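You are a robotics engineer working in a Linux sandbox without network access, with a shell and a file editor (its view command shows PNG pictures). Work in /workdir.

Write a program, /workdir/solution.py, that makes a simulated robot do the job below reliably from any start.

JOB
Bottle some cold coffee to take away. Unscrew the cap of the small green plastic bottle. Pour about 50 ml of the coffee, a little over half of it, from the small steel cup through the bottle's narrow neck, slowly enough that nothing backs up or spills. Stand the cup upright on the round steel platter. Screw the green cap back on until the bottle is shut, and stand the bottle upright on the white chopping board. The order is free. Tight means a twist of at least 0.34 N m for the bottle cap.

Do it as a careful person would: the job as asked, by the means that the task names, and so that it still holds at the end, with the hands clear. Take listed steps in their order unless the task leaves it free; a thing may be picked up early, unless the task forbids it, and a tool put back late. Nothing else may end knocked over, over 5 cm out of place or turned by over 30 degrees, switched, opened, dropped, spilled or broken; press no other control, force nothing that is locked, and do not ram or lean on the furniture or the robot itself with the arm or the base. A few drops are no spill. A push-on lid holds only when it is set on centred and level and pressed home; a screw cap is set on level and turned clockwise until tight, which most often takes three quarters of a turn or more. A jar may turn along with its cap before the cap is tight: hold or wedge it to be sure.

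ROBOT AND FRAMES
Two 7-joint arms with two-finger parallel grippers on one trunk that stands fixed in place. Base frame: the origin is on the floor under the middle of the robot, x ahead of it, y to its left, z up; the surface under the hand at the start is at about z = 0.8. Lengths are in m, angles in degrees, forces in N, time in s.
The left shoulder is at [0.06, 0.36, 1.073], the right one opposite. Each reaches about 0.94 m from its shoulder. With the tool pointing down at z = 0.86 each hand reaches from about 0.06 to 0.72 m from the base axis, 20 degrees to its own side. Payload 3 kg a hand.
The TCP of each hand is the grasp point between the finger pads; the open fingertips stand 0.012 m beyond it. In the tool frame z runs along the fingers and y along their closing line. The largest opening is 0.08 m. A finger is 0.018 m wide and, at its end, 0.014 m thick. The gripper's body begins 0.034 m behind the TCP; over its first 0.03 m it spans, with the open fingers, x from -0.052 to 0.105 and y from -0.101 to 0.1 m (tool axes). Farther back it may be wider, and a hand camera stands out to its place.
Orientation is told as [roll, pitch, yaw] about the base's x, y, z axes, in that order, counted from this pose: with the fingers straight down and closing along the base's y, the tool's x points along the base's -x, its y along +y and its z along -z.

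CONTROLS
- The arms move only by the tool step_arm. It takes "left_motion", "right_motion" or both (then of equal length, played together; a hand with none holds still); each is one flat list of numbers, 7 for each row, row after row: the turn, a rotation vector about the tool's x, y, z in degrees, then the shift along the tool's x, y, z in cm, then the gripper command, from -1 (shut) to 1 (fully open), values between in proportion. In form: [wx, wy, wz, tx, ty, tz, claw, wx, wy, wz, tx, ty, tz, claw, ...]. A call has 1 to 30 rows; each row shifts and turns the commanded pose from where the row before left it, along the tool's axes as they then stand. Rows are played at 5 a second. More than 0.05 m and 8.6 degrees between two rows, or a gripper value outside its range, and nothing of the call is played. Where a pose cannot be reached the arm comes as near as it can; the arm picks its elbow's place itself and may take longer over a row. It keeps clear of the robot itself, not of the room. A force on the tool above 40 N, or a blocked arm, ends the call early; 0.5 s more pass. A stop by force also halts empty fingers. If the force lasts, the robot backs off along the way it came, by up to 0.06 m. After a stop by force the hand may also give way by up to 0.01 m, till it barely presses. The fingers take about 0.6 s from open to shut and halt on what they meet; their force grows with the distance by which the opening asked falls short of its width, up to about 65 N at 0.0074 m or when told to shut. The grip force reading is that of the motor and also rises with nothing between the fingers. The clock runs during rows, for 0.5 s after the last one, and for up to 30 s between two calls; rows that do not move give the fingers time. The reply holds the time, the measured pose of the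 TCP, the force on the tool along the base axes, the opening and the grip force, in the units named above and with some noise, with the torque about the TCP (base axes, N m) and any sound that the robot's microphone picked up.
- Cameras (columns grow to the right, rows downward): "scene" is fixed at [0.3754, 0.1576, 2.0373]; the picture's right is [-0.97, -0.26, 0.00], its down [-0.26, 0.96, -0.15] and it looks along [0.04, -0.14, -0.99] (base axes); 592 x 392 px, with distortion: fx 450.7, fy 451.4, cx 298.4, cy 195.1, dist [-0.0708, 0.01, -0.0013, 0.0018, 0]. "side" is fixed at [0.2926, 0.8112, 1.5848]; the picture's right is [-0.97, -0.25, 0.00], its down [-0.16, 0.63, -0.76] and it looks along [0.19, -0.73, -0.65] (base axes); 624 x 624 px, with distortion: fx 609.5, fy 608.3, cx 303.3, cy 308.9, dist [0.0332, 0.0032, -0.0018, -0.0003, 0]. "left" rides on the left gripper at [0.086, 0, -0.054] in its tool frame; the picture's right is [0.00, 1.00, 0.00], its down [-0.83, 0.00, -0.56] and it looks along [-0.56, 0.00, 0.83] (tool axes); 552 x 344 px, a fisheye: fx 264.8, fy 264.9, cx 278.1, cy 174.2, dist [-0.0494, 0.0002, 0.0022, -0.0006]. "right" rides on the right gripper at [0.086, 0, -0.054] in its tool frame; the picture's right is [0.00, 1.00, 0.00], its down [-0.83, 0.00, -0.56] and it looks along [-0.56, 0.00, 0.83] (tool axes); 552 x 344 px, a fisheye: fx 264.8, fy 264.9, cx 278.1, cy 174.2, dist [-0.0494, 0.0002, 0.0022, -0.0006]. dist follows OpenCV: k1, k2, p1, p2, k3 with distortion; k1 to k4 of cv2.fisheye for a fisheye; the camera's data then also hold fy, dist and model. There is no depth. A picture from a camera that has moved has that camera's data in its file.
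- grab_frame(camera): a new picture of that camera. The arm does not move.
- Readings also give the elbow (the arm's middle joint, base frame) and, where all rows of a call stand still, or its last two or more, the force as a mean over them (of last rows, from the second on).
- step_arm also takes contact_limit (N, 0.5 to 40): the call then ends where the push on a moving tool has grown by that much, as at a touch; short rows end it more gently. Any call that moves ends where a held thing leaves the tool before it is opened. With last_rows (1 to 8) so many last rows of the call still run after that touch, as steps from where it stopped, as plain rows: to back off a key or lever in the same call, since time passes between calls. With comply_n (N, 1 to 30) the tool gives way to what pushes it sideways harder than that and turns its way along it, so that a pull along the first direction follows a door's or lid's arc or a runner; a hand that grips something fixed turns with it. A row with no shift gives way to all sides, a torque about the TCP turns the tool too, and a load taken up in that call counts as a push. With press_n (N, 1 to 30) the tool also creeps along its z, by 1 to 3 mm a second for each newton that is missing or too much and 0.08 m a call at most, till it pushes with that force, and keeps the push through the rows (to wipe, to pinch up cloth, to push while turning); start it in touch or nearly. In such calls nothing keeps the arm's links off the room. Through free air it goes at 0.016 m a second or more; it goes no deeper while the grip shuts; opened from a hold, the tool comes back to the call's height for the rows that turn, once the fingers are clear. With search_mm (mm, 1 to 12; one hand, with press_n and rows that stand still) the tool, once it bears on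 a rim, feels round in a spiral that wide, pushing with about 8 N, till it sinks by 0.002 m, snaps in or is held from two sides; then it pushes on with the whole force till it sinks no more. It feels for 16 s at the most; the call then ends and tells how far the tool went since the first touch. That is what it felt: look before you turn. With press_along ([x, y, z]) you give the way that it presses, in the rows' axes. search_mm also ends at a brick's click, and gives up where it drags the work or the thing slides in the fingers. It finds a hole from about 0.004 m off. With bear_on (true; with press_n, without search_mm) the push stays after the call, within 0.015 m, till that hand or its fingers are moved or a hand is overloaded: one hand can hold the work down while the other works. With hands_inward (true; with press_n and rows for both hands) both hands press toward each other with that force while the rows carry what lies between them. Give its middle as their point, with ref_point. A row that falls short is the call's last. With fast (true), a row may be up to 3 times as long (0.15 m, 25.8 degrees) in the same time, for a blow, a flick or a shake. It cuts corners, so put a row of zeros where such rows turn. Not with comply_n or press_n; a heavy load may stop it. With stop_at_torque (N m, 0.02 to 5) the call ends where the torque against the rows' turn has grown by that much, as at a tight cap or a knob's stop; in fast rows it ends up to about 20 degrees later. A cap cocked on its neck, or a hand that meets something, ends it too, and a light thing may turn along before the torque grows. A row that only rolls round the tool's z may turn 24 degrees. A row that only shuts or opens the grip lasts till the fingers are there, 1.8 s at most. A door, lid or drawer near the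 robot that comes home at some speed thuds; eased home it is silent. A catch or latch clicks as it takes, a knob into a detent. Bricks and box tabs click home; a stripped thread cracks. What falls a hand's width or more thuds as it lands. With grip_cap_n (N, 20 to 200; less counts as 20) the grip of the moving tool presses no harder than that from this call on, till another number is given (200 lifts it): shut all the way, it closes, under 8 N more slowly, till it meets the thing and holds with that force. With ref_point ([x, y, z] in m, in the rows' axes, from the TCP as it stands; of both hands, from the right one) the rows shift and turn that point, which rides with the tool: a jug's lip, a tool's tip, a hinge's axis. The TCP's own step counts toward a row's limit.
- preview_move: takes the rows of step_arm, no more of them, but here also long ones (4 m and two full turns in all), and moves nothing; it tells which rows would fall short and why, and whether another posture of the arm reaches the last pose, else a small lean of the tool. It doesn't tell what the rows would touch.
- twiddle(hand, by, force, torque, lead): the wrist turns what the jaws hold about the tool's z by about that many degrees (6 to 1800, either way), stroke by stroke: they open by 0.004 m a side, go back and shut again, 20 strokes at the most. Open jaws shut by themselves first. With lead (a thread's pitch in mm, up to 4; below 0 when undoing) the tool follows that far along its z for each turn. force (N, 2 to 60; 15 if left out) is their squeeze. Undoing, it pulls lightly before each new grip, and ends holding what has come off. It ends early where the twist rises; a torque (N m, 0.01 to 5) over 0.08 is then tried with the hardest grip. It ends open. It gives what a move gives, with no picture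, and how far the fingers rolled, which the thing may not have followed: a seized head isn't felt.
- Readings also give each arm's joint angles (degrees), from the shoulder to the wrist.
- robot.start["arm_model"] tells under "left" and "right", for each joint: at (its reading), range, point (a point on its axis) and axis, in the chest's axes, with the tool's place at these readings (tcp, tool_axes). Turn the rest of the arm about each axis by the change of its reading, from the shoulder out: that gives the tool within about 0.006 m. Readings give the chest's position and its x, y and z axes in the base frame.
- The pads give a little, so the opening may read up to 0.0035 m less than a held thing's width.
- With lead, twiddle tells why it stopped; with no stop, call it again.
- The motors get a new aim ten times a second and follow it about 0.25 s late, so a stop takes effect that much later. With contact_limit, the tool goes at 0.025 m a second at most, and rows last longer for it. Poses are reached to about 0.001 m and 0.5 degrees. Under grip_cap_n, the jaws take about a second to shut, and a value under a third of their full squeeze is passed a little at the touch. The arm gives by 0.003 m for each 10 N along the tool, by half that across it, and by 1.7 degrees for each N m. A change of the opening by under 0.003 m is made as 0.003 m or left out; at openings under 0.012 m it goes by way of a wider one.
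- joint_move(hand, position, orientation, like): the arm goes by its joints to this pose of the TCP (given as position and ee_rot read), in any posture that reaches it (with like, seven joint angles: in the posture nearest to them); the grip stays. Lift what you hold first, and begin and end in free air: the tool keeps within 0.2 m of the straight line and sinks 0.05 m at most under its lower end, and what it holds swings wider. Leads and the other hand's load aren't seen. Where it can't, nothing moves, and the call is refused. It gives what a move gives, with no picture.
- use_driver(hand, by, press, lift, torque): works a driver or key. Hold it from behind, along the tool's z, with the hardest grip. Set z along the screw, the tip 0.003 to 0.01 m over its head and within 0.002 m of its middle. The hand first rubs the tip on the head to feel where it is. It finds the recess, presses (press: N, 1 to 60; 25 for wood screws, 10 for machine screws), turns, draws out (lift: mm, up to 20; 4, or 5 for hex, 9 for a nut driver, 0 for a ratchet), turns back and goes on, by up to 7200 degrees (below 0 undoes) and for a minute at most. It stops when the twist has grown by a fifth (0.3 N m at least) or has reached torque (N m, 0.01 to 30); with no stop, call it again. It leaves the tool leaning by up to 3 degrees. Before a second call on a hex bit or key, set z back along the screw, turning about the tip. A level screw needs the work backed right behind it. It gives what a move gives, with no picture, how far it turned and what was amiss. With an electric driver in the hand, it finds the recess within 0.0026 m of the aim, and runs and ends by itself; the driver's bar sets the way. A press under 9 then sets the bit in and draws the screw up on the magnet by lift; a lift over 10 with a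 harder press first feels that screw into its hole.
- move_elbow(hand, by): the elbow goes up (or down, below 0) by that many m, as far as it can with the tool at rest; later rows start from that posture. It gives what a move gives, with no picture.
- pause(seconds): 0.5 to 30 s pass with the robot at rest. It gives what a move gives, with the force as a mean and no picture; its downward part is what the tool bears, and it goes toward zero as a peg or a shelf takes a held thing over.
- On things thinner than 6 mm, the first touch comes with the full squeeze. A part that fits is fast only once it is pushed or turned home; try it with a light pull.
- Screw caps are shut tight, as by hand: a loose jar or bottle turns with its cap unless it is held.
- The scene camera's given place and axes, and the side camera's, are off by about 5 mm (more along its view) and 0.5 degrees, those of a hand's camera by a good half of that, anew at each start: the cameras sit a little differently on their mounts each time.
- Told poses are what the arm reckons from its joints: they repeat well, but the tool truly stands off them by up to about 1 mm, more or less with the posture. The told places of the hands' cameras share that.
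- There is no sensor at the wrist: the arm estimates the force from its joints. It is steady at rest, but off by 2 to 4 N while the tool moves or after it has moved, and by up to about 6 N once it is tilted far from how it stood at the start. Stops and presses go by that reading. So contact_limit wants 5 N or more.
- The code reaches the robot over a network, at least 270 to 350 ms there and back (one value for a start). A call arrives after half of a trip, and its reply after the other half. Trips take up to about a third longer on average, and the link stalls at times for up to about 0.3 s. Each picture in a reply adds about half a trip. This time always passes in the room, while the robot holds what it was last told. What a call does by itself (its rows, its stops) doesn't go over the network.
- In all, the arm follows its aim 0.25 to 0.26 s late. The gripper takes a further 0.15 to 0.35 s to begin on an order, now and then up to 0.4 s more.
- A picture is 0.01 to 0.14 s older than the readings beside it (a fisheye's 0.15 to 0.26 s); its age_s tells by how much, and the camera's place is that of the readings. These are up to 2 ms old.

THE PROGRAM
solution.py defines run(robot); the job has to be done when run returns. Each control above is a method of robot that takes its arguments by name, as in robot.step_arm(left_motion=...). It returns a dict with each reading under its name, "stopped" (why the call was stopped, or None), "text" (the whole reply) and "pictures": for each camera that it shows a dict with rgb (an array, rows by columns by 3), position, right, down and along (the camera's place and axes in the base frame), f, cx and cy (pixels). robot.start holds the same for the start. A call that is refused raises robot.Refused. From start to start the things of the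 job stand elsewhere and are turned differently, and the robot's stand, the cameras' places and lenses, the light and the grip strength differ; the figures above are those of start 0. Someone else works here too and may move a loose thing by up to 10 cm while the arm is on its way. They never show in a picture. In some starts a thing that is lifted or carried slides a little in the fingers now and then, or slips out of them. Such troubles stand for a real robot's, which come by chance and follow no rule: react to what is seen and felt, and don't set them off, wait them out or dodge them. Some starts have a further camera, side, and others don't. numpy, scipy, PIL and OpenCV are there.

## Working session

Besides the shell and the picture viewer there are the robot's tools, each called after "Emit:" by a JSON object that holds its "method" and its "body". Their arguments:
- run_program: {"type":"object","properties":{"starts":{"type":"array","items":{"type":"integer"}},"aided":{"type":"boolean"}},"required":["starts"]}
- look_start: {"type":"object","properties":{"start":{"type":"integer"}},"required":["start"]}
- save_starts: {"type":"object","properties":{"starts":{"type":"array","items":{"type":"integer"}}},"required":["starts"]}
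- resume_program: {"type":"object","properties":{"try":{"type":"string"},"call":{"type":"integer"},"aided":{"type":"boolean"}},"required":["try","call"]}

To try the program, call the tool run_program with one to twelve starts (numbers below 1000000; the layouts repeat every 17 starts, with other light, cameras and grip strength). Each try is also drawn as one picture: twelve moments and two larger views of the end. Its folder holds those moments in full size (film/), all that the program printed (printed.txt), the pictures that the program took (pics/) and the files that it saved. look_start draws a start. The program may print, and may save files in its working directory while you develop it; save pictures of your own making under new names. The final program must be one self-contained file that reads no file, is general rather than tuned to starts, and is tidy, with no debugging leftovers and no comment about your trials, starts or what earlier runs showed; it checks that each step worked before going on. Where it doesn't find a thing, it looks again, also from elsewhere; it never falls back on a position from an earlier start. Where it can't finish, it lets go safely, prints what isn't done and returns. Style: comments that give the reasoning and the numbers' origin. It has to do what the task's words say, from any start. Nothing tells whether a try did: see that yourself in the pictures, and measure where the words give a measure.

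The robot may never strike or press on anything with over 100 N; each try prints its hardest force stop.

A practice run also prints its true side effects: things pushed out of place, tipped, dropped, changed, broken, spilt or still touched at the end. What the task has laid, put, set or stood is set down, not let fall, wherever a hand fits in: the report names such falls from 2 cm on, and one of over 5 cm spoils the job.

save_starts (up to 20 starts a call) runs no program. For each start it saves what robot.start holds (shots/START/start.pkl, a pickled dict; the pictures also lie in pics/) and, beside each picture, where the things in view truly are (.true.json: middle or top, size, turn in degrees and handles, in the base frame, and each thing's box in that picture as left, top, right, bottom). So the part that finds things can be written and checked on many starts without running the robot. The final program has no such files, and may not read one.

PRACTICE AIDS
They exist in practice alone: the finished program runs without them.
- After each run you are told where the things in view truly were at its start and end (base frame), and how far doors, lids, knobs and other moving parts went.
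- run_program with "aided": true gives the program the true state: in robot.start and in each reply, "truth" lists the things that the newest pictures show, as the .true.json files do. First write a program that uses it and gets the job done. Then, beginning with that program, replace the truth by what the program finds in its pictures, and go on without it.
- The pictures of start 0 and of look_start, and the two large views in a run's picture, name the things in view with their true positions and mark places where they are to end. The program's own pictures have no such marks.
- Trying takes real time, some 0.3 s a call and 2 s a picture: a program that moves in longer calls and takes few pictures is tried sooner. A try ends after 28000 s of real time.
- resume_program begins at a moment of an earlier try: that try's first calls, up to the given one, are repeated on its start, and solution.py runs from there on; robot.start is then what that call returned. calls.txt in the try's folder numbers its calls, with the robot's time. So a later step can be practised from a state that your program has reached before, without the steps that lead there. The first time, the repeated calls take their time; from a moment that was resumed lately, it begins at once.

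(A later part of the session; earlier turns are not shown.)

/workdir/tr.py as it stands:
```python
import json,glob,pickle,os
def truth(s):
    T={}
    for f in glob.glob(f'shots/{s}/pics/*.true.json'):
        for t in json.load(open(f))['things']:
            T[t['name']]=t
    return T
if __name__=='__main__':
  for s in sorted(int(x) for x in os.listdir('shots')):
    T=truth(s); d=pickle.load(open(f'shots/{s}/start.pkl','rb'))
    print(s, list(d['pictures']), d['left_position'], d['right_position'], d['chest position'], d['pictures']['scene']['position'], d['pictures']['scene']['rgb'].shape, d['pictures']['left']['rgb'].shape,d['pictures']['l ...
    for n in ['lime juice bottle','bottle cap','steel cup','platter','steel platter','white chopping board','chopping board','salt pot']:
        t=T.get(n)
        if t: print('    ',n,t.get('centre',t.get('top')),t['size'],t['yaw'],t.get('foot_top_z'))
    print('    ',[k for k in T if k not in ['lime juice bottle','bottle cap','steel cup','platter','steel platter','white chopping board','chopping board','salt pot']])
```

```bash
cd /workdir; python3 - <<'E'
from tr import truth
import numpy as np
for s in range(17):
    T=truth(s)
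    d=T.get('left press dial'); l=T.get('left press lid')
    if l: o=np.array(l['pivot'][:2])-[1.002,-0.333]; ax=l['axis']
    else: print(s,'?'); continue
    f=lambda n:np.round(np.array((T[n].get('centre') or T[n]['top'])[:2])-o,3)
    print(s,o.round(3),ax,l['handles'],'B',f('lime juice bottle'),'C',f('steel cup'),'P',f('platter'),'W',f('white chopping board'))
E
cat > dev/lib0.py <<'E'
import pickle
import cv2
import numpy as np
from scipy.spatial.transform import Rotation

DOWN = np.diag([-1.0, 1.0, -1.0])
UP = np.array([0.0, 0.0, 1.0])

def rot(axis, deg):
    a = np.asarray(axis, float); t = np.radians(deg)
    K = np.array([[0, -a[2], a[1]], [a[2], 0, -a[0]], [-a[1], a[0], 0]])
    return np.eye(3) + np.sin(t) * K + (1 - np.cos(t)) * K @ K

def side(heading, dip):
    h, d = np.radians(heading), np.radians(dip)
    z = np.array([np.cos(h) * np.cos(d), np.sin(h) * np.cos(d), -np.sin(d)])
    x = np.array([np.cos(h) * np.sin(d), np.sin(h) * np.sin(d), np.cos(d)])
    return np.column_stack([x, np.cross(z, x), z])

def top(yaw, pitch=0.0):
    return rot(UP, yaw) @ rot([0, 1, 0], pitch) @ DOWN

def rotvec(R):
    return Rotation.from_matrix(R).as_rotvec(degrees=True)

class Arm:
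    def __init__(s, bot, hand, start):
        s.bot, s.hand = bot, hand
        m = start['arm_model'][hand]; C = np.array(start['chest axes']).T; c = np.array(start['chest position'])
        s.at = np.array(m['at']); s.lo, s.hi = np.array(m['range']).T
        s.pt = np.array(m['point']) @ C.T + c; s.ax = np.array(m['axis']) @ C.T
        s.ax /= np.linalg.norm(s.ax, axis=1)[:, None]
        s.tcp0 = C @ np.array(m['tcp']) + c; s.R0 = C @ np.array(m['tool_axes']).T
        s.claw = 1.0 if start[hand + '_gripper_force'] < 3 else -1.0
    def get(s, k): return s.bot.last[s.hand + '_' + k]
    @property
    def p(s): return np.array(s.get('position'))
    @property
    def R(s): return Rotation.from_euler('xyz', s.get('ee_rot'), degrees=True).as_matrix() @ DOWN
    @property
    def q(s): return np.array(s.get('joint angles'))
    def fk(s, q):
        R = np.eye(3); t = np.zeros(3); P = []; A = []
        for i in range(7):
            P.append(R @ s.pt[i] + t); A.append(R @ s.ax[i])
            Ri = rot(s.ax[i], q[i] - s.at[i]); t = t + R @ (s.pt[i] - Ri @ s.pt[i]); R = R @ Ri
        return R @ s.tcp0 + t, R @ s.R0, np.array(P), np.array(A)
    def ik(s, p, R, q, n=40, k=0.3):
        q = np.array(q, float); mid = (s.lo + s.hi) / 2; half = (s.hi - s.lo) / 2
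        for it in range(n):
            p0, R0, P, A = s.fk(q)
            e = np.r_[p - p0, 0.3 * np.radians(rotvec(R @ R0.T))]
            J = np.vstack([np.cross(A, p0 - P).T, 0.3 * A.T])
            Ji = J.T @ np.linalg.inv(J @ J.T + 1e-4 * np.eye(6))
            u = (q - mid) / half
            g = -k * u ** 7 if it < n - 5 else 0 * u
            dq = Ji @ e + (np.eye(7) - Ji @ J) @ g
            dq *= min(1, 0.3 / max(abs(dq).max(), 1e-9))
            q = np.clip(q + np.degrees(dq), s.lo, s.hi)
        return q, np.linalg.norm(e), min((q - s.lo).min(), (s.hi - q).min())
    def rows(s, p, R, step=0.04, turn=7.0, n=None):
        p0, R0 = s.p, s.R
        w = rotvec(R0.T @ R)
        if n is None:
            n = int(np.ceil(max(np.linalg.norm(p - p0) / step, np.linalg.norm(w) / turn, 1)))
        out = []
        for i in range(n):
            Ri = R0 @ Rotation.from_rotvec(w * i / n, degrees=True).as_matrix()
            out.append([*(w / n), *(100 * Ri.T @ (p - p0) / n), s.claw])
        return out
    def path_rows(s, poses):
        p0, R0 = s.p, s.R; out = []
        for p, R in poses:
            out.append([*rotvec(R0.T @ R), *(100 * R0.T @ (p - p0)), s.claw]); p0, R0 = p, R
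        return out
    def play(s, rows, **kw):
        for i in range(0, len(rows), 30):
            r = s.bot.call('step_arm', **{s.hand + '_motion': [float(x) for row in rows[i:i + 30] for x in row]}, **kw)
            if r['stopped']: break
        return r
    def go(s, p, R=None, step=0.04, turn=7.0, **kw):
        R = s.R if R is None else R
        r = s.play(s.rows(np.asarray(p, float), R, step, turn), **kw)
        print('   err', s.hand, ((s.p - p) * 1000).round(1), rotvec(s.R @ R.T).round(1), 'q', s.q)
        return r
    def jmove(s, p, R, like=None):
        kw = {} if like is None else dict(like=[float(x) for x in like])
        r = s.bot.call('joint_move', hand=s.hand, position=[float(x) for x in p],
                       orientation=[float(x) for x in Rotation.from_matrix(R @ DOWN).as_euler('xyz', degrees=True)], **kw)
        print('   err', s.hand, ((s.p - p) * 1000).round(1), rotvec(s.R @ R.T).round(1), 'q', s.q)
        return r
    def grip(s, claw, force=None):
        s.claw = claw
        return s.play([[0, 0, 0, 0, 0, 0, claw]], **({} if force is None else dict(grip_cap_n=force)))

class Bot:
    def __init__(s, robot):
        s.robot = robot; s.last = dict(robot.start); s.n = 0; s.truth = {}; s.verbose = 0
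        s.note(robot.start)
        s.L = Arm(s, 'left', robot.start); s.R = Arm(s, 'right', robot.start)
    def note(s, r):
        t = r.get('truth')
        if t:
            for x in (t['things'] if isinstance(t, dict) else t): s.truth[x['name']] = x
    def call(s, name, **kw):
        r = getattr(s.robot, name)(**kw); s.n += 1
        s.last.update(r); s.note(r)
        extra = [l for l in r['text'].split('\n') if not l.startswith(('left_', 'right_', 'chest', 't:'))]
        print(s.n, name, {k: v for k, v in kw.items() if 'motion' not in k}, 't', r.get('t'), 'stopped', r['stopped'], list(r.get('pictures') or []), extra)
        if s.verbose > 0:
            s.verbose -= 1; print(list(r)); print(r['text'])
        if name != 'grab_frame':
            for h in ('left', 'right'):
                print('     ', h, *[r.get(h + '_' + k) for k in ('position', 'ee_rot', 'force', 'wrist_torque', 'finger_gap', 'gripper_force')])
        return r
    def look(s, cam, tag=None):
        pic = s.call('grab_frame', camera=cam)['pictures'][cam]
        if tag:
            pickle.dump(dict(pic=pic, last={k: v for k, v in s.last.items() if k != 'pictures'}, truth=dict(s.truth)), open(f'{tag}.pkl', 'wb'))
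        return pic
E
cat > dev/e1.py <<'E'

def run(robot):
    b = Bot(robot); L, R = b.L, b.R
    b.verbose = 3
    L.go([0.42, 0.36, 1.2], top(0, 20))
    b.look('left', 'surveyL')
    R.go([0.42, -0.2, 1.2], top(0, 20))
    b.look('right', 'surveyR')
    B = np.array(b.truth['lime juice bottle']['centre']); C = np.array(b.truth['steel cup']['centre'])
    az = np.degrees(np.arctan2(B[1] - 0.36, B[0] - 0.06)); h = az + 50
    Rs = side(h, 6); g = np.array([B[0], B[1], 0.853]) - 0.004 * Rs[:, 2]
    pre = g - 0.09 * Rs[:, 2]
    q, e, m = L.ik(pre + [0, 0, 0.17], Rs, [30, 15, 10, 140, -110, 60, -15]); print(q, e, m)
    L.jmove(pre + [0, 0, 0.17], Rs, q)
    b.look('left', 'b_high')
    L.go(pre + [0, 0, 0.06], Rs)
    b.look('left', 'b_mid')
    L.go(pre, Rs)
    b.look('left', 'b_pre')
    B = np.array(b.truth['lime juice bottle']['centre']); g = np.array([B[0], B[1], 0.853]) - 0.004 * Rs[:, 2]
    L.go(g, Rs, step=0.015)
    L.grip(-1, 40)
    b.look('left', 'b_held')
    yaw = np.degrees(np.arctan2(B[1] + 0.36, B[0] - 0.06))
    R.go([B[0], B[1], 1.05], top(yaw))
    b.look('right', 'cap_105')
    R.go([B[0], B[1], 0.98], top(yaw))
    b.look('right', 'cap_098')
    K = np.array(b.truth['bottle cap']['centre']); print(b.truth['bottle cap'], b.truth['lime juice bottle'])
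    R.go([K[0], K[1], 0.943], top(yaw), step=0.01)
    b.look('right', 'cap_094'); b.look('side', 'side1')
    R.grip(-1, 60)
    b.look('right', 'cap_held'); b.look('left', 'cap_heldL')
    b.verbose = 1
    for i in range(6):
        R.play([[0, 0, -5, 0, 0, -0.004, -1]] * 3)
        b.look('left'); print(b.truth['bottle cap'], b.truth['lime juice bottle'])
    b.verbose = 1
    b.call('twiddle', hand='right', by=-540, force=25, lead=-3)
    b.look('left', 'after_twiddleL'); print(b.truth['bottle cap'], b.truth['lime juice bottle'])
    b.look('right', 'after_twiddleR')
    R.claw = -1 if R.get('gripper_force') > 3 else 0
    R.go(R.p + [0, 0, 0.03], step=0.005, contact_limit=10)
    b.look('left', 'liftedL'); print(b.truth['bottle cap'], b.truth['lime juice bottle'])
    b.look('right', 'liftedR')
E
cat dev/lib0.py dev/e1.py > solution.py
```

```text
0 [0. 0.] [0.0, 1.0, 0.0] [[0.704, -0.333, 1.164]] B [ 0.523 -0.014] C [0.478 0.149] P [0.507 0.396] W [ 0.553 -0.357]
1 [-0.05  0.05] [0.0, 1.0, 0.0] [[0.654, -0.283, 1.164]] B [ 0.535 -0.127] C [0.549 0.127] P [0.48  0.537] W [ 0.522 -0.449]
2 [-0.05  0.1 ] [0.0, 1.0, 0.0] [[0.654, -0.233, 1.164]] B [ 0.53  -0.045] C [0.558 0.139] P [0.479 0.514] W [ 0.529 -0.504]
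3 [-0.1  0. ] [0.0, 1.0, 0.0] [[0.604, -0.333, 1.164]] B [ 0.536 -0.1  ] C [0.519 0.153] P [0.5   0.416] W [ 0.513 -0.55 ]
4 [-0.15  0.1 ] [0.0, 1.0, 0.0] [[0.554, -0.233, 1.164]] B [ 0.462 -0.09 ] C [0.497 0.172] P [0.47  0.524] W [ 0.513 -0.55 ]
5 [-0.15  0.1 ] [0.0, 1.0, 0.0] [[0.554, -0.233, 1.164]] B [0.487 0.017] C [0.591 0.138] P [0.506 0.4  ] W [ 0.513 -0.55 ]
6 ?
7 [-0.05  0.1 ] [0.0, 1.0, 0.0] [[0.654, -0.233, 1.164]] B [ 0.582 -0.027] C [0.523 0.151] P [0.488 0.342] W [ 0.513 -0.55 ]
8 [0.   0.15] [0.0, 1.0, 0.0] [[0.704, -0.183, 1.164]] B [ 0.436 -0.101] C [0.481 0.134] P [0.51 0.37] W [ 0.513 -0.55 ]
9 [0.   0.05] [0.0, 1.0, 0.0] [[0.704, -0.283, 1.164]] B [ 0.461 -0.005] C [0.564 0.123] P [0.51 0.37] W [ 0.519 -0.49 ]
10 [-0.05  0.  ] [0.0, 1.0, 0.0] [[0.654, -0.333, 1.164]] B [ 0.597 -0.088] C [0.521 0.122] P [0.49  0.303] W [ 0.536 -0.419]
11 [-0.05  0.2 ] [0.0, 1.0, 0.0] [[0.654, -0.133, 1.164]] B [ 0.459 -0.058] C [0.483 0.162] P [0.508 0.43 ] W [ 0.513 -0.55 ]
12 [-0.1   0.15] [0.0, 1.0, 0.0] [[0.604, -0.183, 1.164]] B [ 0.413 -0.097] C [0.487 0.179] P [0.51 0.37] W [ 0.513 -0.55 ]
13 [-0.05  0.2 ] [0.0, 1.0, 0.0] [[0.654, -0.133, 1.164]] B [0.464 0.07 ] C [0.559 0.128] P [0.49  0.501] W [ 0.492 -0.519]
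14 [-0.1  0. ] [0.0, 1.0, 0.0] [[0.604, -0.333, 1.164]] B [ 0.504 -0.02 ] C [0.591 0.152] P [0.486 0.48 ] W [ 0.508 -0.451]
15 [-0.05  0.1 ] [0.0, 1.0, 0.0] [[0.654, -0.233, 1.164]] B [ 0.593 -0.131] C [0.571 0.151] P [0.505 0.504] W [ 0.495 -0.524]
16 [0.   0.05] [0.0, 1.0, 0.0] [[0.704, -0.283, 1.164]] B [ 0.583 -0.094] C [0.55  0.165] P [0.465 0.515] W [ 0.513 -0.55 ]
```

Emit:
{"method": "run_program", "body": {"starts": [0], "aided": true}}

```text
start 0: the program ran to its end; ended at 67 s after 41 calls; force stops 0; side effects: lime bottle is still touched; lime bottle/cap is still touched; picture: runs/002_start0/film.png
truly, at the start (base frame, m): lime juice bottle middle [0.523, -0.014, 0.871], turned -157.0 degrees; steel cup middle [0.478, 0.149, 0.838], turned -26.0 degrees; platter top [0.507, 0.396, 0.804], turned 95.0 degrees; white chopping board top [0.553, -0.357, 0.814], turned -173.0 degrees; slice of bread middle [0.767, -0.387, 1.004]; slice of bread middle [0.769, -0.386, 0.991]; slice of bread middle [0.769, -0.387, 0.979]; slice of bread middle [0.769, -0.387, 0.966]; salt pot cap middle [0.61, -0.517, 0.965], turned -173.0 degrees; bottle cap middle [0.523, -0.014, 0.938], turned -157.0 degrees; left press dial middle [0.66, -0.35, 0.864], turned to 0.0 degrees (shut 0.0, open 240.0); drip tray middle [0.678, -0.454, 0.915], turned 180.0 degrees; left press lid middle [0.867, -0.334, 1.051], turned to 17.5 degrees (shut 0.0, open 42.0); chopping board middle [0.558, -0.394, 0.807], turned -173.0 degrees; salt pot middle [0.61, -0.517, 0.887], turned -173.0 degrees; steel platter middle [0.507, 0.396, 0.811], turned 95.0 degrees
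truly, at the end (base frame, m): lime juice bottle middle [0.523, -0.014, 0.873], turned -157.0 degrees; steel cup middle [0.478, 0.149, 0.838], turned -26.0 degrees; platter top [0.507, 0.396, 0.804], turned 95.0 degrees; white chopping board top [0.553, -0.357, 0.814], turned -173.0 degrees; bottle cap middle [0.524, -0.014, 0.978], turned -116.0 degrees; slice of bread middle [0.711, 0.037, 0.81]; slice of bread middle [0.711, -0.079, 0.81]; right counter drawer middle [0.554, 0.147, 0.676], slid to 0.0 (shut 0.0, open 0.38); bread tray middle [0.77, -0.02, 0.807], turned 180.0 degrees; slice of bread middle [0.827, 0.038, 0.81]; slice of bread middle [0.826, -0.079, 0.81]; slice of cheese middle [0.75, 0.225, 0.811]; slice of cheese middle [0.75, 0.225, 0.808]; side plate middle [0.75, 0.225, 0.81], turned 180.0 degrees; left press dial middle [0.66, -0.35, 0.864], turned to 0.0 degrees (shut 0.0, open 240.0); chopping board middle [0.558, -0.394, 0.807], turned -173.0 degrees
truly, parts that move: left press dial turns from 0 (shut) to 240 (open) degrees: 0 at the start, 0 to 0 on the way, 0 at the end; left press lid turns from 0 (shut) to 42 (open) degrees: 17.5 at the start, 17.5 to 17.5 on the way, 17.5 at the end; right counter drawer slides from 0 (shut) to 380 (open) mm: 0 at the start, 0 to 0 on the way, 0 at the end
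wrist_torque', 'right_finger_gap', 'right_gripper_force', 'right_joint angles', 'right_elbow', 'chest position', 'chest axes', 'fingers rolled', 'strokes', 'truth', 'pictures']
t: 62.5
left_position: [0.5199, -0.0152, 0.8538]
left_ee_rot: [-0.1, 84.0, -169.0]
left_force: [0.9, -0.6, 2.2]
left_wrist_torque: [0.24, 0.04, -0.13]
left_finger_gap: 0.0648
left_gripper_force: 36.7
left_joint angles: [43.4, 35.4, 12.8, 124.5, -113.7, 82.0, -22.0]
left_elbow: [0.2281, 0.176, 1.2839]
right_position: [0.5236, -0.0151, 0.9525]
right_ee_rot: [0.1, -0.3, -103.1]
right_force: [0.1, 0.4, -1.2]
right_wrist_torque: [0.01, 0.1, 0.0]
right_finger_gap: 0.0284
right_gripper_force: 23.8
right_joint angles: [-10.0, 19.9, 48.8, 119.0, -20.1, 49.5, -206.4]
right_elbow: [0.227, -0.3261, 1.3519]
chest position: [-0.0001, -0.0, 1.073]
chest axes: [[1.0, 0.0, 0.0], [0.0, 1.0, 0.0], [0.0, 0.0, 1.0]]
fingers rolled: -310.0
strokes: 3
stopped: it has come off its thread and is still held
      left [0.5199, -0.0152, 0.8538] [-0.1, 84.0, -169.0] [0.9, -0.6, 2.2] [0.24, 0.04, -0.13] 0.0648 36.7
      right [0.5236, -0.0151, 0.9525] [0.1, -0.3, -103.1] [0.1, 0.4, -1.2] [0.01, 0.1, 0.0] 0.0284 23.8
37 grab_frame {'camera': 'left'} t None stopped None ['left'] ['taken']
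{'name': 'bottle cap', 'centre': [0.524, -0.015, 0.948], 'size': [0.029, 0.029, 0.016], 'yaw': -116.0, 'tilt': 1, 'foot_top_z': [0.94, 0.957]} {'name': 'lime juice bottle', 'centre': [0.523, -0.014, 0.873], 'size': [0.066, 0.064, 0.143], 'yaw': -157.0, 'tilt': 0, 'foot_top_z': [0.801, 0.944]}
38 grab_frame {'camera': 'right'} t None stopped None ['right'] ['taken']
39 step_arm {'contact_limit': 10} t 65.8 stopped None [] ["right joints allow a turn about the tool's z of: [330.0, -20.0]"]
      left [0.5199, -0.0152, 0.8538] [-0.1, 84.0, -169.0] [0.8, -0.6, 2.2] [0.24, 0.04, -0.13] 0.0648 37.2
      right [0.5238, -0.0152, 0.9821] [0.1, -0.3, -103.2] [-0.8, 0.5, -0.5] [0.0, 0.07, -0.05] 0.0281 62.2
   err right [ 0.2 -0.1 -0.4] [-0.  -0.  -0.1] q [ -11.7   16.9   50.8  117.8  -16.8   52.8 -208.6]
40 grab_frame {'camera': 'left'} t None stopped None ['left'] ['taken']
{'name': 'bottle cap', 'centre': [0.524, -0.014, 0.978], 'size': [0.029, 0.029, 0.016], 'yaw': -116.0, 'tilt': 1, 'foot_top_z': [0.97, 0.986]} {'name': 'lime juice bottle', 'centre': [0.523, -0.014, 0.873], 'size': [0.066, 0.064, 0.143], 'yaw': -157.0, 'tilt': 0, 'foot_top_z': [0.801, 0.944]}
41 grab_frame {'camera': 'right'} t None stopped None ['right'] ['taken']
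```

```bash
cd /workdir; ls runs/002_start0 runs/002_start0/pics | head -80 | tr '\n' ' '; cut -c1-260 runs/002_start0/printed.txt | grep -v -E '^(left_|right_|chest)' | head -120
```

```text
runs/002_start0: after_twiddleL.pkl after_twiddleR.pkl b_held.pkl b_high.pkl b_mid.pkl b_pre.pkl calls.txt cap_094.pkl cap_098.pkl cap_105.pkl cap_held.pkl cap_heldL.pkl film film.png liftedL.pkl liftedR.pkl pics printed.txt side1.pkl solution.py surveyL.pkl surveyR.pkl  runs/002_start0/pics: 000_left.json 000_left.png 000_right.json 000_right.png 000_scene.json 000_scene.png 000_side.json 000_side.png 002_left.json 002_left.png 004_right.json 004_right.png 007_left.json 007_left.png 009_left.json 009_left.png 011_left.json 011_left.png 015_left.json 015_left.png 017_right.json 017_right.png 020_right.json 020_right.png 022_right.json 022_right.png 023_side.json 023_side.png 026_right.json 026_right.png 027_left.json 027_left.png 029_left.json 029_left.png 031_left.json 031_left.png 034_left.json 034_left.png 036_left.json 036_left.png 039_left.json 039_left.png 041_left.json 041_left.png 044_left.json 044_left.png 045_right.json 045_right.png 047_left.json 047_left.png 048_right.json 048_right.png 1 step_arm {} t 1.7 stopped None [] ["left joints allow a turn about the tool's z of: [290.0, -130.0]"]
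['stopped', 'text', 't', 'left_position', 'left_ee_rot', 'left_force', 'left_wrist_torque', 'left_finger_gap', 'left_gripper_force', 'left_joint angles', 'left_elbow', 'right_position', 'right_ee_rot', 'right_force', 'right_wrist_torque', 'right_finger_gap', '
t: 1.7
left joints allow a turn about the tool's z of: [290.0, -130.0]
      left [0.4201, 0.3601, 1.1993] [-0.1, 19.6, -0.2] [1.7, 1.1, -0.2] [-0.09, 0.07, 0.29] 0.0799 0.2
      right [0.5428, -0.2617, 1.1768] [0.0, 0.1, -0.1] [0.2, 0.1, 0.4] [0.04, -0.02, 0.03] 0.0799 0.0
   err left [ 0.1  0.1 -0.7] [-0.1 -0.4 -0.2] q [  2.  -22.6  -1.6 120.7  -0.4 101.5   0.4]
2 grab_frame {'camera': 'left'} t None stopped None ['left'] ['taken']
['stopped', 'text', 'taken', 'truth', 'pictures']
taken
3 step_arm {} t 3.9 stopped None [] ["right joints allow a turn about the tool's z of: [100.0, -230.0]"]
['stopped', 'text', 't', 'left_position', 'left_ee_rot', 'left_force', 'left_wrist_torque', 'left_finger_gap', 'left_gripper_force', 'left_joint angles', 'left_elbow', 'right_position', 'right_ee_rot', 'right_force', 'right_wrist_torque', 'right_finger_gap', '
t: 3.9
right joints allow a turn about the tool's z of: [100.0, -230.0]
      left [0.4201, 0.36, 1.1997] [-0.1, 19.8, -0.1] [1.5, 1.5, -0.6] [-0.13, 0.05, 0.33] 0.0799 0.1
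      right [0.4203, -0.2004, 1.2003] [0.2, 19.6, 0.0] [-0.5, 0.8, 0.7] [-0.13, -0.09, -0.08] 0.0799 0.1
   err right [ 0.3 -0.4  0.3] [ 0.2 -0.4 -0.1] q [  9.5 -17.9   9.  116.2   8.9 100.1  17.8]
4 grab_frame {'camera': 'right'} t None stopped None ['right'] ['taken']
[ 45.4664228    6.18005951  21.1478035  136.89442153 -97.56308779
  79.47514847 -37.53610143] 8.961716341708074e-16 37.10557846946725
5 joint_move {'hand': 'left', 'position': [0.431254254302901, -0.031949212977877145, 1.0328256755471594], 'orientation': [1.2722218725854067e-14, 84.00000000000001, -168.9304239356168], 'like': [45.466422804552906, 6.180059513470236, 21.14780350040433, 136.894
      left [0.4311, -0.0324, 1.0328] [-0.7, 84.0, -169.6] [0.5, -0.8, 1.7] [0.18, 0.06, -0.01] 0.0799 0.1
      right [0.4199, -0.2, 1.2003] [0.0, 20.0, -0.1] [-0.8, 0.6, 1.0] [-0.19, -0.14, -0.13] 0.0799 0.1
   err left [-0.2 -0.5 -0. ] [0.1 0.  0. ] q [ 39.6   6.6  27.2 136.8 -97.9  80.2 -37.7]
6 grab_frame {'camera': 'left'} t None stopped None ['left'] ['taken']
7 step_arm {} t 10.0 stopped None [] ["left joints allow a turn about the tool's z of: [180.0, -140.0]"]
      left [0.4314, -0.0322, 0.9231] [0.3, 84.0, -168.6] [-0.3, 0.3, 2.4] [0.19, 0.18, -0.11] 0.0799 0.0
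      right [0.4202, -0.2002, 1.2002] [0.0, 20.0, -0.1] [0.1, 0.6, 0.5] [-0.2, -0.02, -0.09] 0.0799 0.0
   err left [ 0.1 -0.3  0.3] [-0. -0.  0.] q [  46.9   22.6   20.2  133.9 -102.6   85.9  -25.8]
8 grab_frame {'camera': 'left'} t None stopped None ['left'] ['taken']
9 step_arm {} t 11.9 stopped None [] ["left joints allow a turn about the tool's z of: [190.0, -140.0]"]
      left [0.4308, -0.0313, 0.8626] [0.5, 84.1, -168.4] [0.3, -0.1, 1.9] [0.15, 0.25, -0.08] 0.0799 0.0
      right [0.4198, -0.1999, 1.2004] [0.0, 20.0, 0.0] [-0.2, 1.4, 1.8] [-0.28, -0.05, -0.09] 0.0799 0.1
   err left [-0.5  0.6 -0.2] [-0.  -0.1  0. ] q [  48.4   32.3   18.6  130.4 -104.8   88.8  -20.5]
10 grab_frame {'camera': 'left'} t None stopped None ['left'] ['taken']
11 step_arm {} t 14.7 stopped None [] ["left joints allow a turn about the tool's z of: [190.0, -140.0]"]
      left [0.5197, -0.0154, 0.853] [-0.1, 84.0, -168.9] [-0.3, -1.6, 1.7] [0.39, 0.09, -0.06] 0.0799 0.0
      right [0.4199, -0.2001, 1.2003] [0.0, 20.0, -0.1] [-0.3, 1.0, 2.0] [-0.21, -0.04, -0.13] 0.0799 0.0
   err left [ 0.6 -0.6 -0.4] [0.  0.  0.1] q [  43.4   35.6   12.8  124.5 -113.7   82.1  -22. ]
12 step_arm {'grip_cap_n': 40} t 16.7 stopped None [] ["left joints allow a turn about the tool's z of: [190.0, -140.0]"]
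      left [0.5198, -0.0151, 0.8528] [-0.1, 84.0, -169.0] [-0.1, -1.4, 1.8] [0.41, 0.11, -0.06] 0.0648 36.7
      right [0.42, -0.2001, 1.2003] [0.0, 20.0, -0.1] [-0.1, 1.0, 2.0] [-0.22, -0.03, -0.12] 0.0799 0.1
13 grab_frame {'camera': 'left'} t None stopped None ['left'] ['taken']
14 step_arm {} t 19.5 stopped None [] ["right joints allow a turn about the tool's z of: [110.0, -210.0]"]
      left [0.5197, -0.0153, 0.853] [0.0, 84.0, -168.9] [-0.1, -1.6, 2.2] [0.41, 0.05, -0.08] 0.0648 37.0
      right [0.5225, -0.0132, 1.0491] [0.1, 0.3, 36.7] [-0.6, 0.3, 1.2] [0.02, -0.01, -0.04] 0.0799 0.1
   err right [-0.5  0.8 -0.9] [-0.1  0.3 -0.1] q [ 18.6   6.9  18.9 113.5  -2.4  60.3   1.8]
15 grab_frame {'camera': 'right'} t None stopped None ['right'] ['taken']
16 step_arm {} t 21.3 stopped None [] ["right joints allow a turn about the tool's z of: [120.0, -240.0]"]
      left [0.5195, -0.0152, 0.853] [0.0, 84.0, -168.9] [-0.2, -1.0, 0.9] [0.39, -0.08, -0.12] 0.0648 36.5
      right [0.5237, -0.0141, 0.9816] [-0.1, -0.6, 37.1] [-0.3, -0.2, 0.7] [-0.11, 0.03, 0.07] 0.0799 0.0
   err right [ 0.7 -0.1  1.6] [ 0.3 -0.5  0.3] q [ 18.9  11.3  18.4 118.7  -4.7  50.1   2.8]
17 grab_frame {'camera': 'right'} t None stopped None ['right'] ['taken']
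{'name': 'bottle cap', 'centre': [0.523, -0.014, 0.938], 'size': [0.029, 0.029, 0.016], 'yaw': -157.0, 'tilt': 0, 'foot_top_z': [0.93, 0.946]} {'name': 'lime juice bottle', 'centre': [0.523, -0.014, 0.872], 'size': [0.066, 0.064, 0.143], 'yaw': -157.0, 'tilt':
18 step_arm {} t 23.5 stopped None [] ["right joints allow a turn about the tool's z of: [120.0, -240.0]"]
      left [0.5198, -0.0151, 0.8528] [0.0, 84.0, -168.9] [0.7, -1.3, 1.1] [0.39, -0.05, -0.06] 0.0648 36.9
      right [0.5225, -0.0142, 0.9424] [0.1, 0.0, 36.6] [-0.7, 1.3, 0.6] [-0.14, -0.01, -0.01] 0.0799 0.0
   err right [-0.5 -0.2 -0.6] [ 0.1  0.1 -0.2] q [ 19.3  14.9  17.9 120.2  -6.1  45.9   4.4]
19 grab_frame {'camera': 'right'} t None stopped None ['right'] ['taken']
20 grab_frame {'camera': 'side'} t None stopped None ['side'] ['taken']
21 step_arm {'grip_cap_n': 60} t 26.3 stopped None [] ["right joints allow a turn about the tool's z of: [120.0, -240.0]"]
      left [0.5198, -0.0151, 0.8529] [0.0, 84.0, -168.9] [0.3, -1.0, 0.6] [0.39, -0.11, -0.08] 0.0648 36.7
      right [0.5226, -0.0143, 0.9426] [0.1, 0.0, 36.6] [-0.5, 1.2, 0.9] [-0.13, -0.01, -0.02] 0.0281 64.6
22 grab_frame {'camera': 'right'} t None stopped None ['right'] ['taken']
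23 grab_frame {'camera': 'left'} t None stopped None ['left'] ['taken']
24 step_arm {} t 28.9 stopped None [] ["right joints allow a turn about the tool's z of: [130.0, -230.0]"]
['stopped', 'text', 't', 'left_position', 'left_ee_rot', 'left_force', 'left_wrist_torque', 'left_finger_gap', 'left_gripper_force', 'left_joint angles', 'left_elbow', 'right_position', 'right_ee_rot', 'right_force', 'right_wrist_torque', 'right_finger_gap', '
t: 28.9
right joints allow a turn about the tool's z of: [130.0, -230.0]
      left [0.5198, -0.0149, 0.8529] [0.9, 84.0, -167.2] [-0.3, 0.0, 2.3] [0.23, 0.13, 0.23] 0.0648 36.1
      right [0.5225, -0.0139, 0.9428] [0.0, 0.1, 51.0] [-0.1, -1.6, 0.4] [0.07, 0.16, -0.51] 0.0281 65.3
25 grab_frame {'camera': 'left'} t None stopped None ['left'] ['taken']
{'name': 'bottle cap', 'centre': [0.523, -0.014, 0.939], 'size': [0.029, 0.029, 0.016], 'yaw': -143.0, 'tilt': 0, 'foot_top_z': [0.93, 0.947]} {'name': 'lime juice bottle', 'centre': [0.523, -0.014, 0.872], 'size': [0.066, 0.064, 0.143], 'yaw': -156.0, 'tilt':
26 step_arm {} t 31.0 stopped None [] ["right joints allow a turn about the tool's z of: [150.0, -210.0]"]
      left [0.5204, -0.0148, 0.8528] [0.8, 83.9, -168.1] [0.3, 0.6, 1.6] [0.2, 0.11, -0.2] 0.0648 37.6
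      right [0.523, -0.0139, 0.9431] [0.2, 0.2, 66.8] [-2.4, -1.1, 1.9] [-0.08, 0.02, 0.04] 0.0281 65.1
27 grab_frame {'camera': 'left'} t None stopped None ['left'] ['taken']
{'name': 'bottle cap', 'centre': [0.524, -0.014, 0.939], 'size': [0.029, 0.029, 0.016], 'yaw': -127.0, 'tilt': 0, 'foot_top_z': [0.931, 0.947]} {'name': 'lime juice bottle', 'centre': [0.523, -0.014, 0.872], 'size': [0.066, 0.064, 0.143], 'yaw': -157.0, 'tilt'
28 step_arm {} t 33.1 stopped None [] ["right joints allow a turn about the tool's z of: [160.0, -200.0]"]
      left [0.5204, -0.0148, 0.8527] [0.5, 83.9, -168.4] [0.5, 1.2, 1.5] [0.23, 0.05, -0.2] 0.0648 37.1
      right [0.523, -0.014, 0.9432] [0.3, 0.2, 81.5] [-1.4, 0.3, 2.1] [-0.23, 0.01, -0.03] 0.0281 65.2
29 grab_frame {'camera': 'left'} t None stopped None ['left'] ['taken']
{'name': 'bottle cap', 'centre': [0.524, -0.014, 0.939], 'size': [0.029, 0.029, 0.016], 'yaw': -112.0, 'tilt': 0, 'foot_top_z': [0.931, 0.947]} {'name': 'lime juice bottle', 'centre': [0.523, -0.014, 0.872], 'size': [0.066, 0.064, 0.143], 'yaw': -157.0, 'tilt'
30 step_arm {} t 35.0 stopped None [] ["right joints allow a turn about the tool's z of: [180.0, -180.0]"]
      left [0.5204, -0.0148, 0.8527] [0.3, 83.9, -168.6] [0.4, 1.0, 1.6] [0.24, 0.06, -0.2] 0.0648 36.8
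      right [0.523, -0.014, 0.9434] [0.4, 0.2, 96.5] [-0.6, -0.1, 3.7] [-0.2, 0.06, -0.03] 0.0281 64.6
31 grab_frame {'camera': 'left'} t None stopped None ['left'] ['taken']
{'name': 'bottle cap', 'centre': [0.524, -0.014, 0.939], 'size': [0.029, 0.029, 0.016], 'yaw': -97.0, 'tilt': 0, 'foot_top_z': [0.931, 0.947]} {'name': 'lime juice bottle', 'centre': [0.523, -0.014, 0.872], 'size': [0.066, 0.064, 0.143], 'yaw': -157.0, 'tilt':
32 step_arm {} t 37.1 stopped None [] ["right joints allow a turn about the tool's z of: [190.0, -170.0]"]
      left [0.5202, -0.0149, 0.8527] [0.0, 84.0, -168.9] [1.0, 0.3, 2.0] [0.28, 0.04, -0.13] 0.0648 36.9
      right [0.5226, -0.0142, 0.9435] [0.3, 0.1, 111.8] [-1.0, 0.5, 1.8] [-0.22, 0.01, 0.02] 0.0281 64.8
33 grab_frame {'camera': 'left'} t None stopped None ['left'] ['taken']
{'name': 'bottle cap', 'centre': [0.523, -0.014, 0.939], 'size': [0.029, 0.029, 0.016], 'yaw': -82.0, 'tilt': 0, 'foot_top_z': [0.931, 0.947]} {'name': 'lime juice bottle', 'centre': [0.523, -0.014, 0.872], 'size': [0.066, 0.064, 0.143], 'yaw': -157.0, 'tilt':
34 step_arm {} t 39.2 stopped None [] ["right joints allow a turn about the tool's z of: [210.0, -150.0]"]
      left [0.5202, -0.0149, 0.8527] [-0.2, 83.9, -169.0] [1.2, 0.0, 2.0] [0.27, 0.07, -0.11] 0.0648 37.4
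      right [0.5231, -0.0143, 0.9438] [0.4, 0.0, 126.4] [-1.8, -0.3, 3.4] [0.05, -0.12, -0.13] 0.0281 65.3
35 grab_frame {'camera': 'left'} t None stopped None ['left'] ['taken']
{'name': 'bottle cap', 'centre': [0.523, -0.014, 0.939], 'size': [0.029, 0.029, 0.016], 'yaw': -67.0, 'tilt': 0, 'foot_top_z': [0.931, 0.947]} {'name': 'lime juice bottle', 'centre': [0.523, -0.014, 0.872], 'size': [0.066, 0.064, 0.143], 'yaw': -157.0, 'tilt':
36 twiddle {'hand': 'right', 'by': -540, 'force': 25, 'lead': -3} t 62.5 stopped it has come off its thread and is still held [] ['fingers rolled: -310.0', 'strokes: 3', 'stopped: it has come off its thread and is still held']
['stopped', 'text', 't', 'left_position', 'left_ee_rot', 'left_force', 'left_wrist_torque', 'left_finger_gap', 'left_gripper_force', 'left_joint angles', 'left_elbow', 'right_position', 'right_ee_rot', 'right_force', 'right_wrist_torque', 'right_finger_gap', '
t: 62.5
fingers rolled: -310.0
strokes: 3
stopped: it has come off its thread and is still held
      left [0.5199, -0.0152, 0.8538] [-0.1, 84.0, -169.0] [0.9, -0.6, 2.2] [0.24, 0.04, -0.13] 0.0648 36.7
      right [0.5236, -0.0151, 0.9525] [0.1, -0.3, -103.1] [0.1, 0.4, -1.2] [0.01, 0.1, 0.0] 0.0284 23.8
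37 grab_frame {'camera': 'left'} t None stopped None ['left'] ['taken']
{'name': 'bottle cap', 'centre': [0.524, -0.015, 0.948], 'size': [0.029, 0.029, 0.016], 'yaw': -116.0, 'tilt': 1, 'foot_top_z': [0.94, 0.957]} {'name': 'lime juice bottle', 'centre': [0.523, -0.014, 0.873], 'size': [0.066, 0.064, 0.143], 'yaw': -157.0, 'tilt':
38 grab_frame {'camera': 'right'} t None stopped None ['right'] ['taken']
39 step_arm {'contact_limit': 10} t 65.8 stopped None [] ["right joints allow a turn about the tool's z of: [330.0, -20.0]"]
      left [0.5199, -0.0152, 0.8538] [-0.1, 84.0, -169.0] [0.8, -0.6, 2.2] [0.24, 0.04, -0.13] 0.0648 37.2
      right [0.5238, -0.0152, 0.9821] [0.1, -0.3, -103.2] [-0.8, 0.5, -0.5] [0.0, 0.07, -0.05] 0.0281 62.2
   err right [ 0.2 -0.1 -0.4] [-0.  -0.  -0.1] q [ -11.7   16.9   50.8  117.8  -16.8   52.8 -208.6]
40 grab_frame {'camera': 'left'} t None stopped None ['left'] ['taken']
{'name': 'bottle cap', 'centre': [0.524, -0.014, 0.978], 'size': [0.029, 0.029, 0.016], 'yaw': -116.0, 'tilt': 1, 'foot_top_z': [0.97, 0.986]} {'name': 'lime juice bottle', 'centre': [0.523, -0.014, 0.873], 'size': [0.066, 0.064, 0.143], 'yaw': -157.0, 'tilt':
41 grab_frame {'camera': 'right'} t None stopped None ['right'] ['taken']
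```

View /workdir/runs/002_start0/film.png

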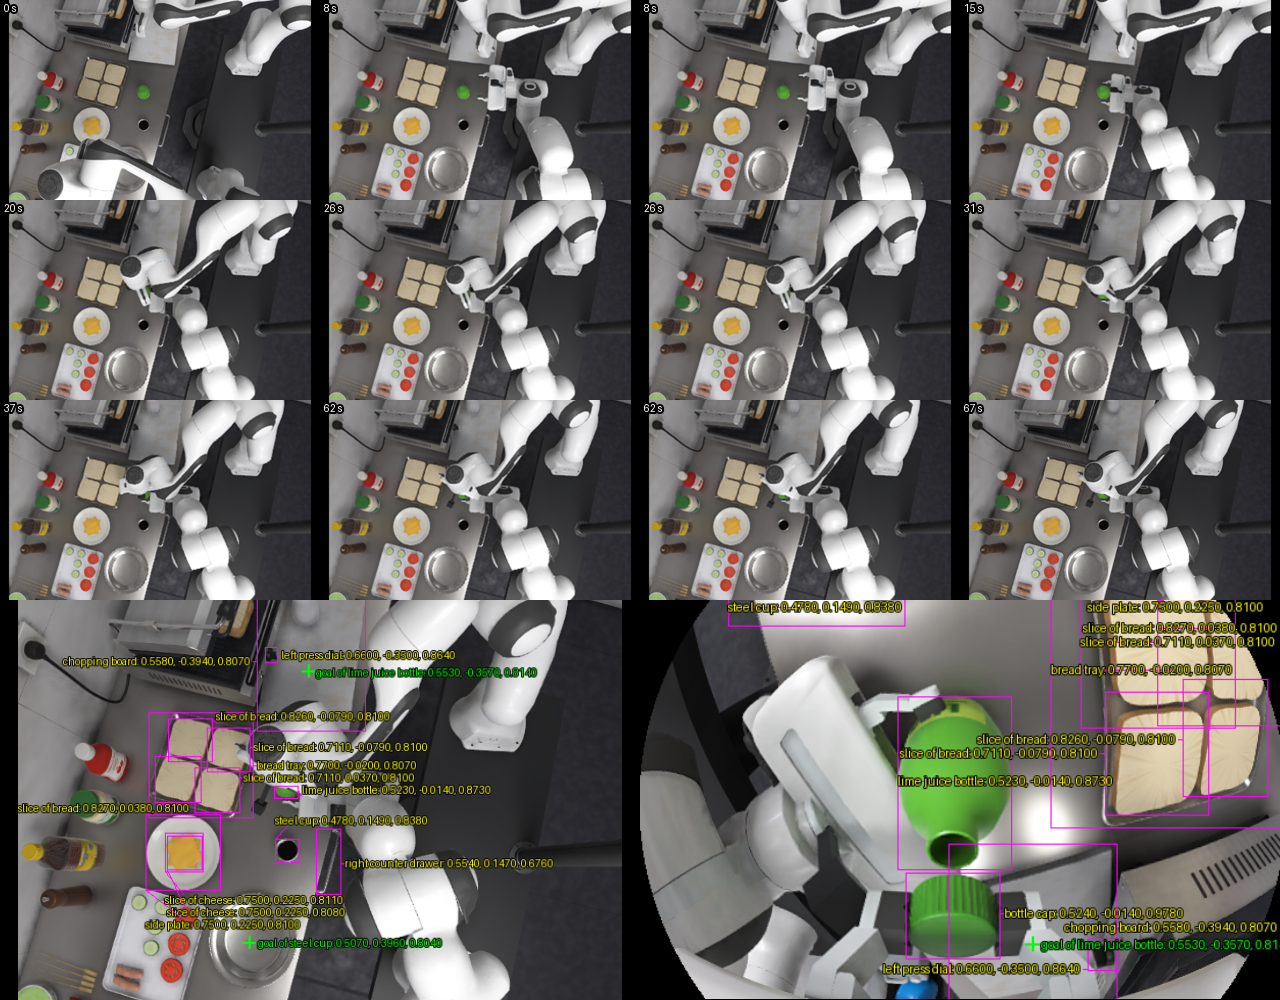

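```bash
cd /workdir; cat > dev/mont.py <<'E'
import sys,pickle
from PIL import Image,ImageDraw
def mont(files,out='/tmp/m.png',cols=3,scale=1.0):
    ims=[]
    for f in files:
        im=Image.fromarray(pickle.load(open(f,'rb'))['pic']['rgb']) if f.endswith('pkl') else Image.open(f).convert('RGB')
        im.thumbnail((int(552*scale),int(344*scale))); ImageDraw.Draw(im).text((2,2),'/'.join(f.split('/')[-3:])[-34:],fill=(255,255,0)); ims.append(im)
    w,h=int(552*scale),int(344*scale)
    W=Image.new('RGB',(cols*w,((len(ims)+cols-1)//cols)*h))
    for i,im in enumerate(ims): W.paste(im,((i%cols)*w,(i//cols)*h))
    W.save(out)
if __name__=='__main__':
    a=sys.argv[1:];cols=3;sc=1.0
    if a[0].startswith('-'): cols=int(a[0][1:]); sc=min(1,3/cols); a=a[1:]
    mont(a,cols=cols,scale=sc)
E
cd runs/002_start0; python3 ../../dev/mont.py surveyL.pkl surveyR.pkl b_high.pkl b_mid.pkl b_pre.pkl b_held.pkl cap_105.pkl cap_098.pkl cap_held.pkl cap_heldL.pkl liftedL.pkl liftedR.pkl; head -20 calls.txt | cut -c1-150
```

```text
1 1.7 s step_arm
2 2.1 s grab_frame
3 3.9 s step_arm
4 4.3 s grab_frame
5 7.9 s joint_move
6 8.2 s grab_frame
7 10.0 s step_arm
8 10.4 s grab_frame
9 11.9 s step_arm
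10 12.2 s grab_frame
11 14.7 s step_arm
12 16.7 s step_arm
13 17.1 s grab_frame
14 19.5 s step_arm
15 19.9 s grab_frame
16 21.3 s step_arm
17 21.7 s grab_frame
18 23.5 s step_arm
19 23.9 s grab_frame
20 24.5 s grab_frame
```

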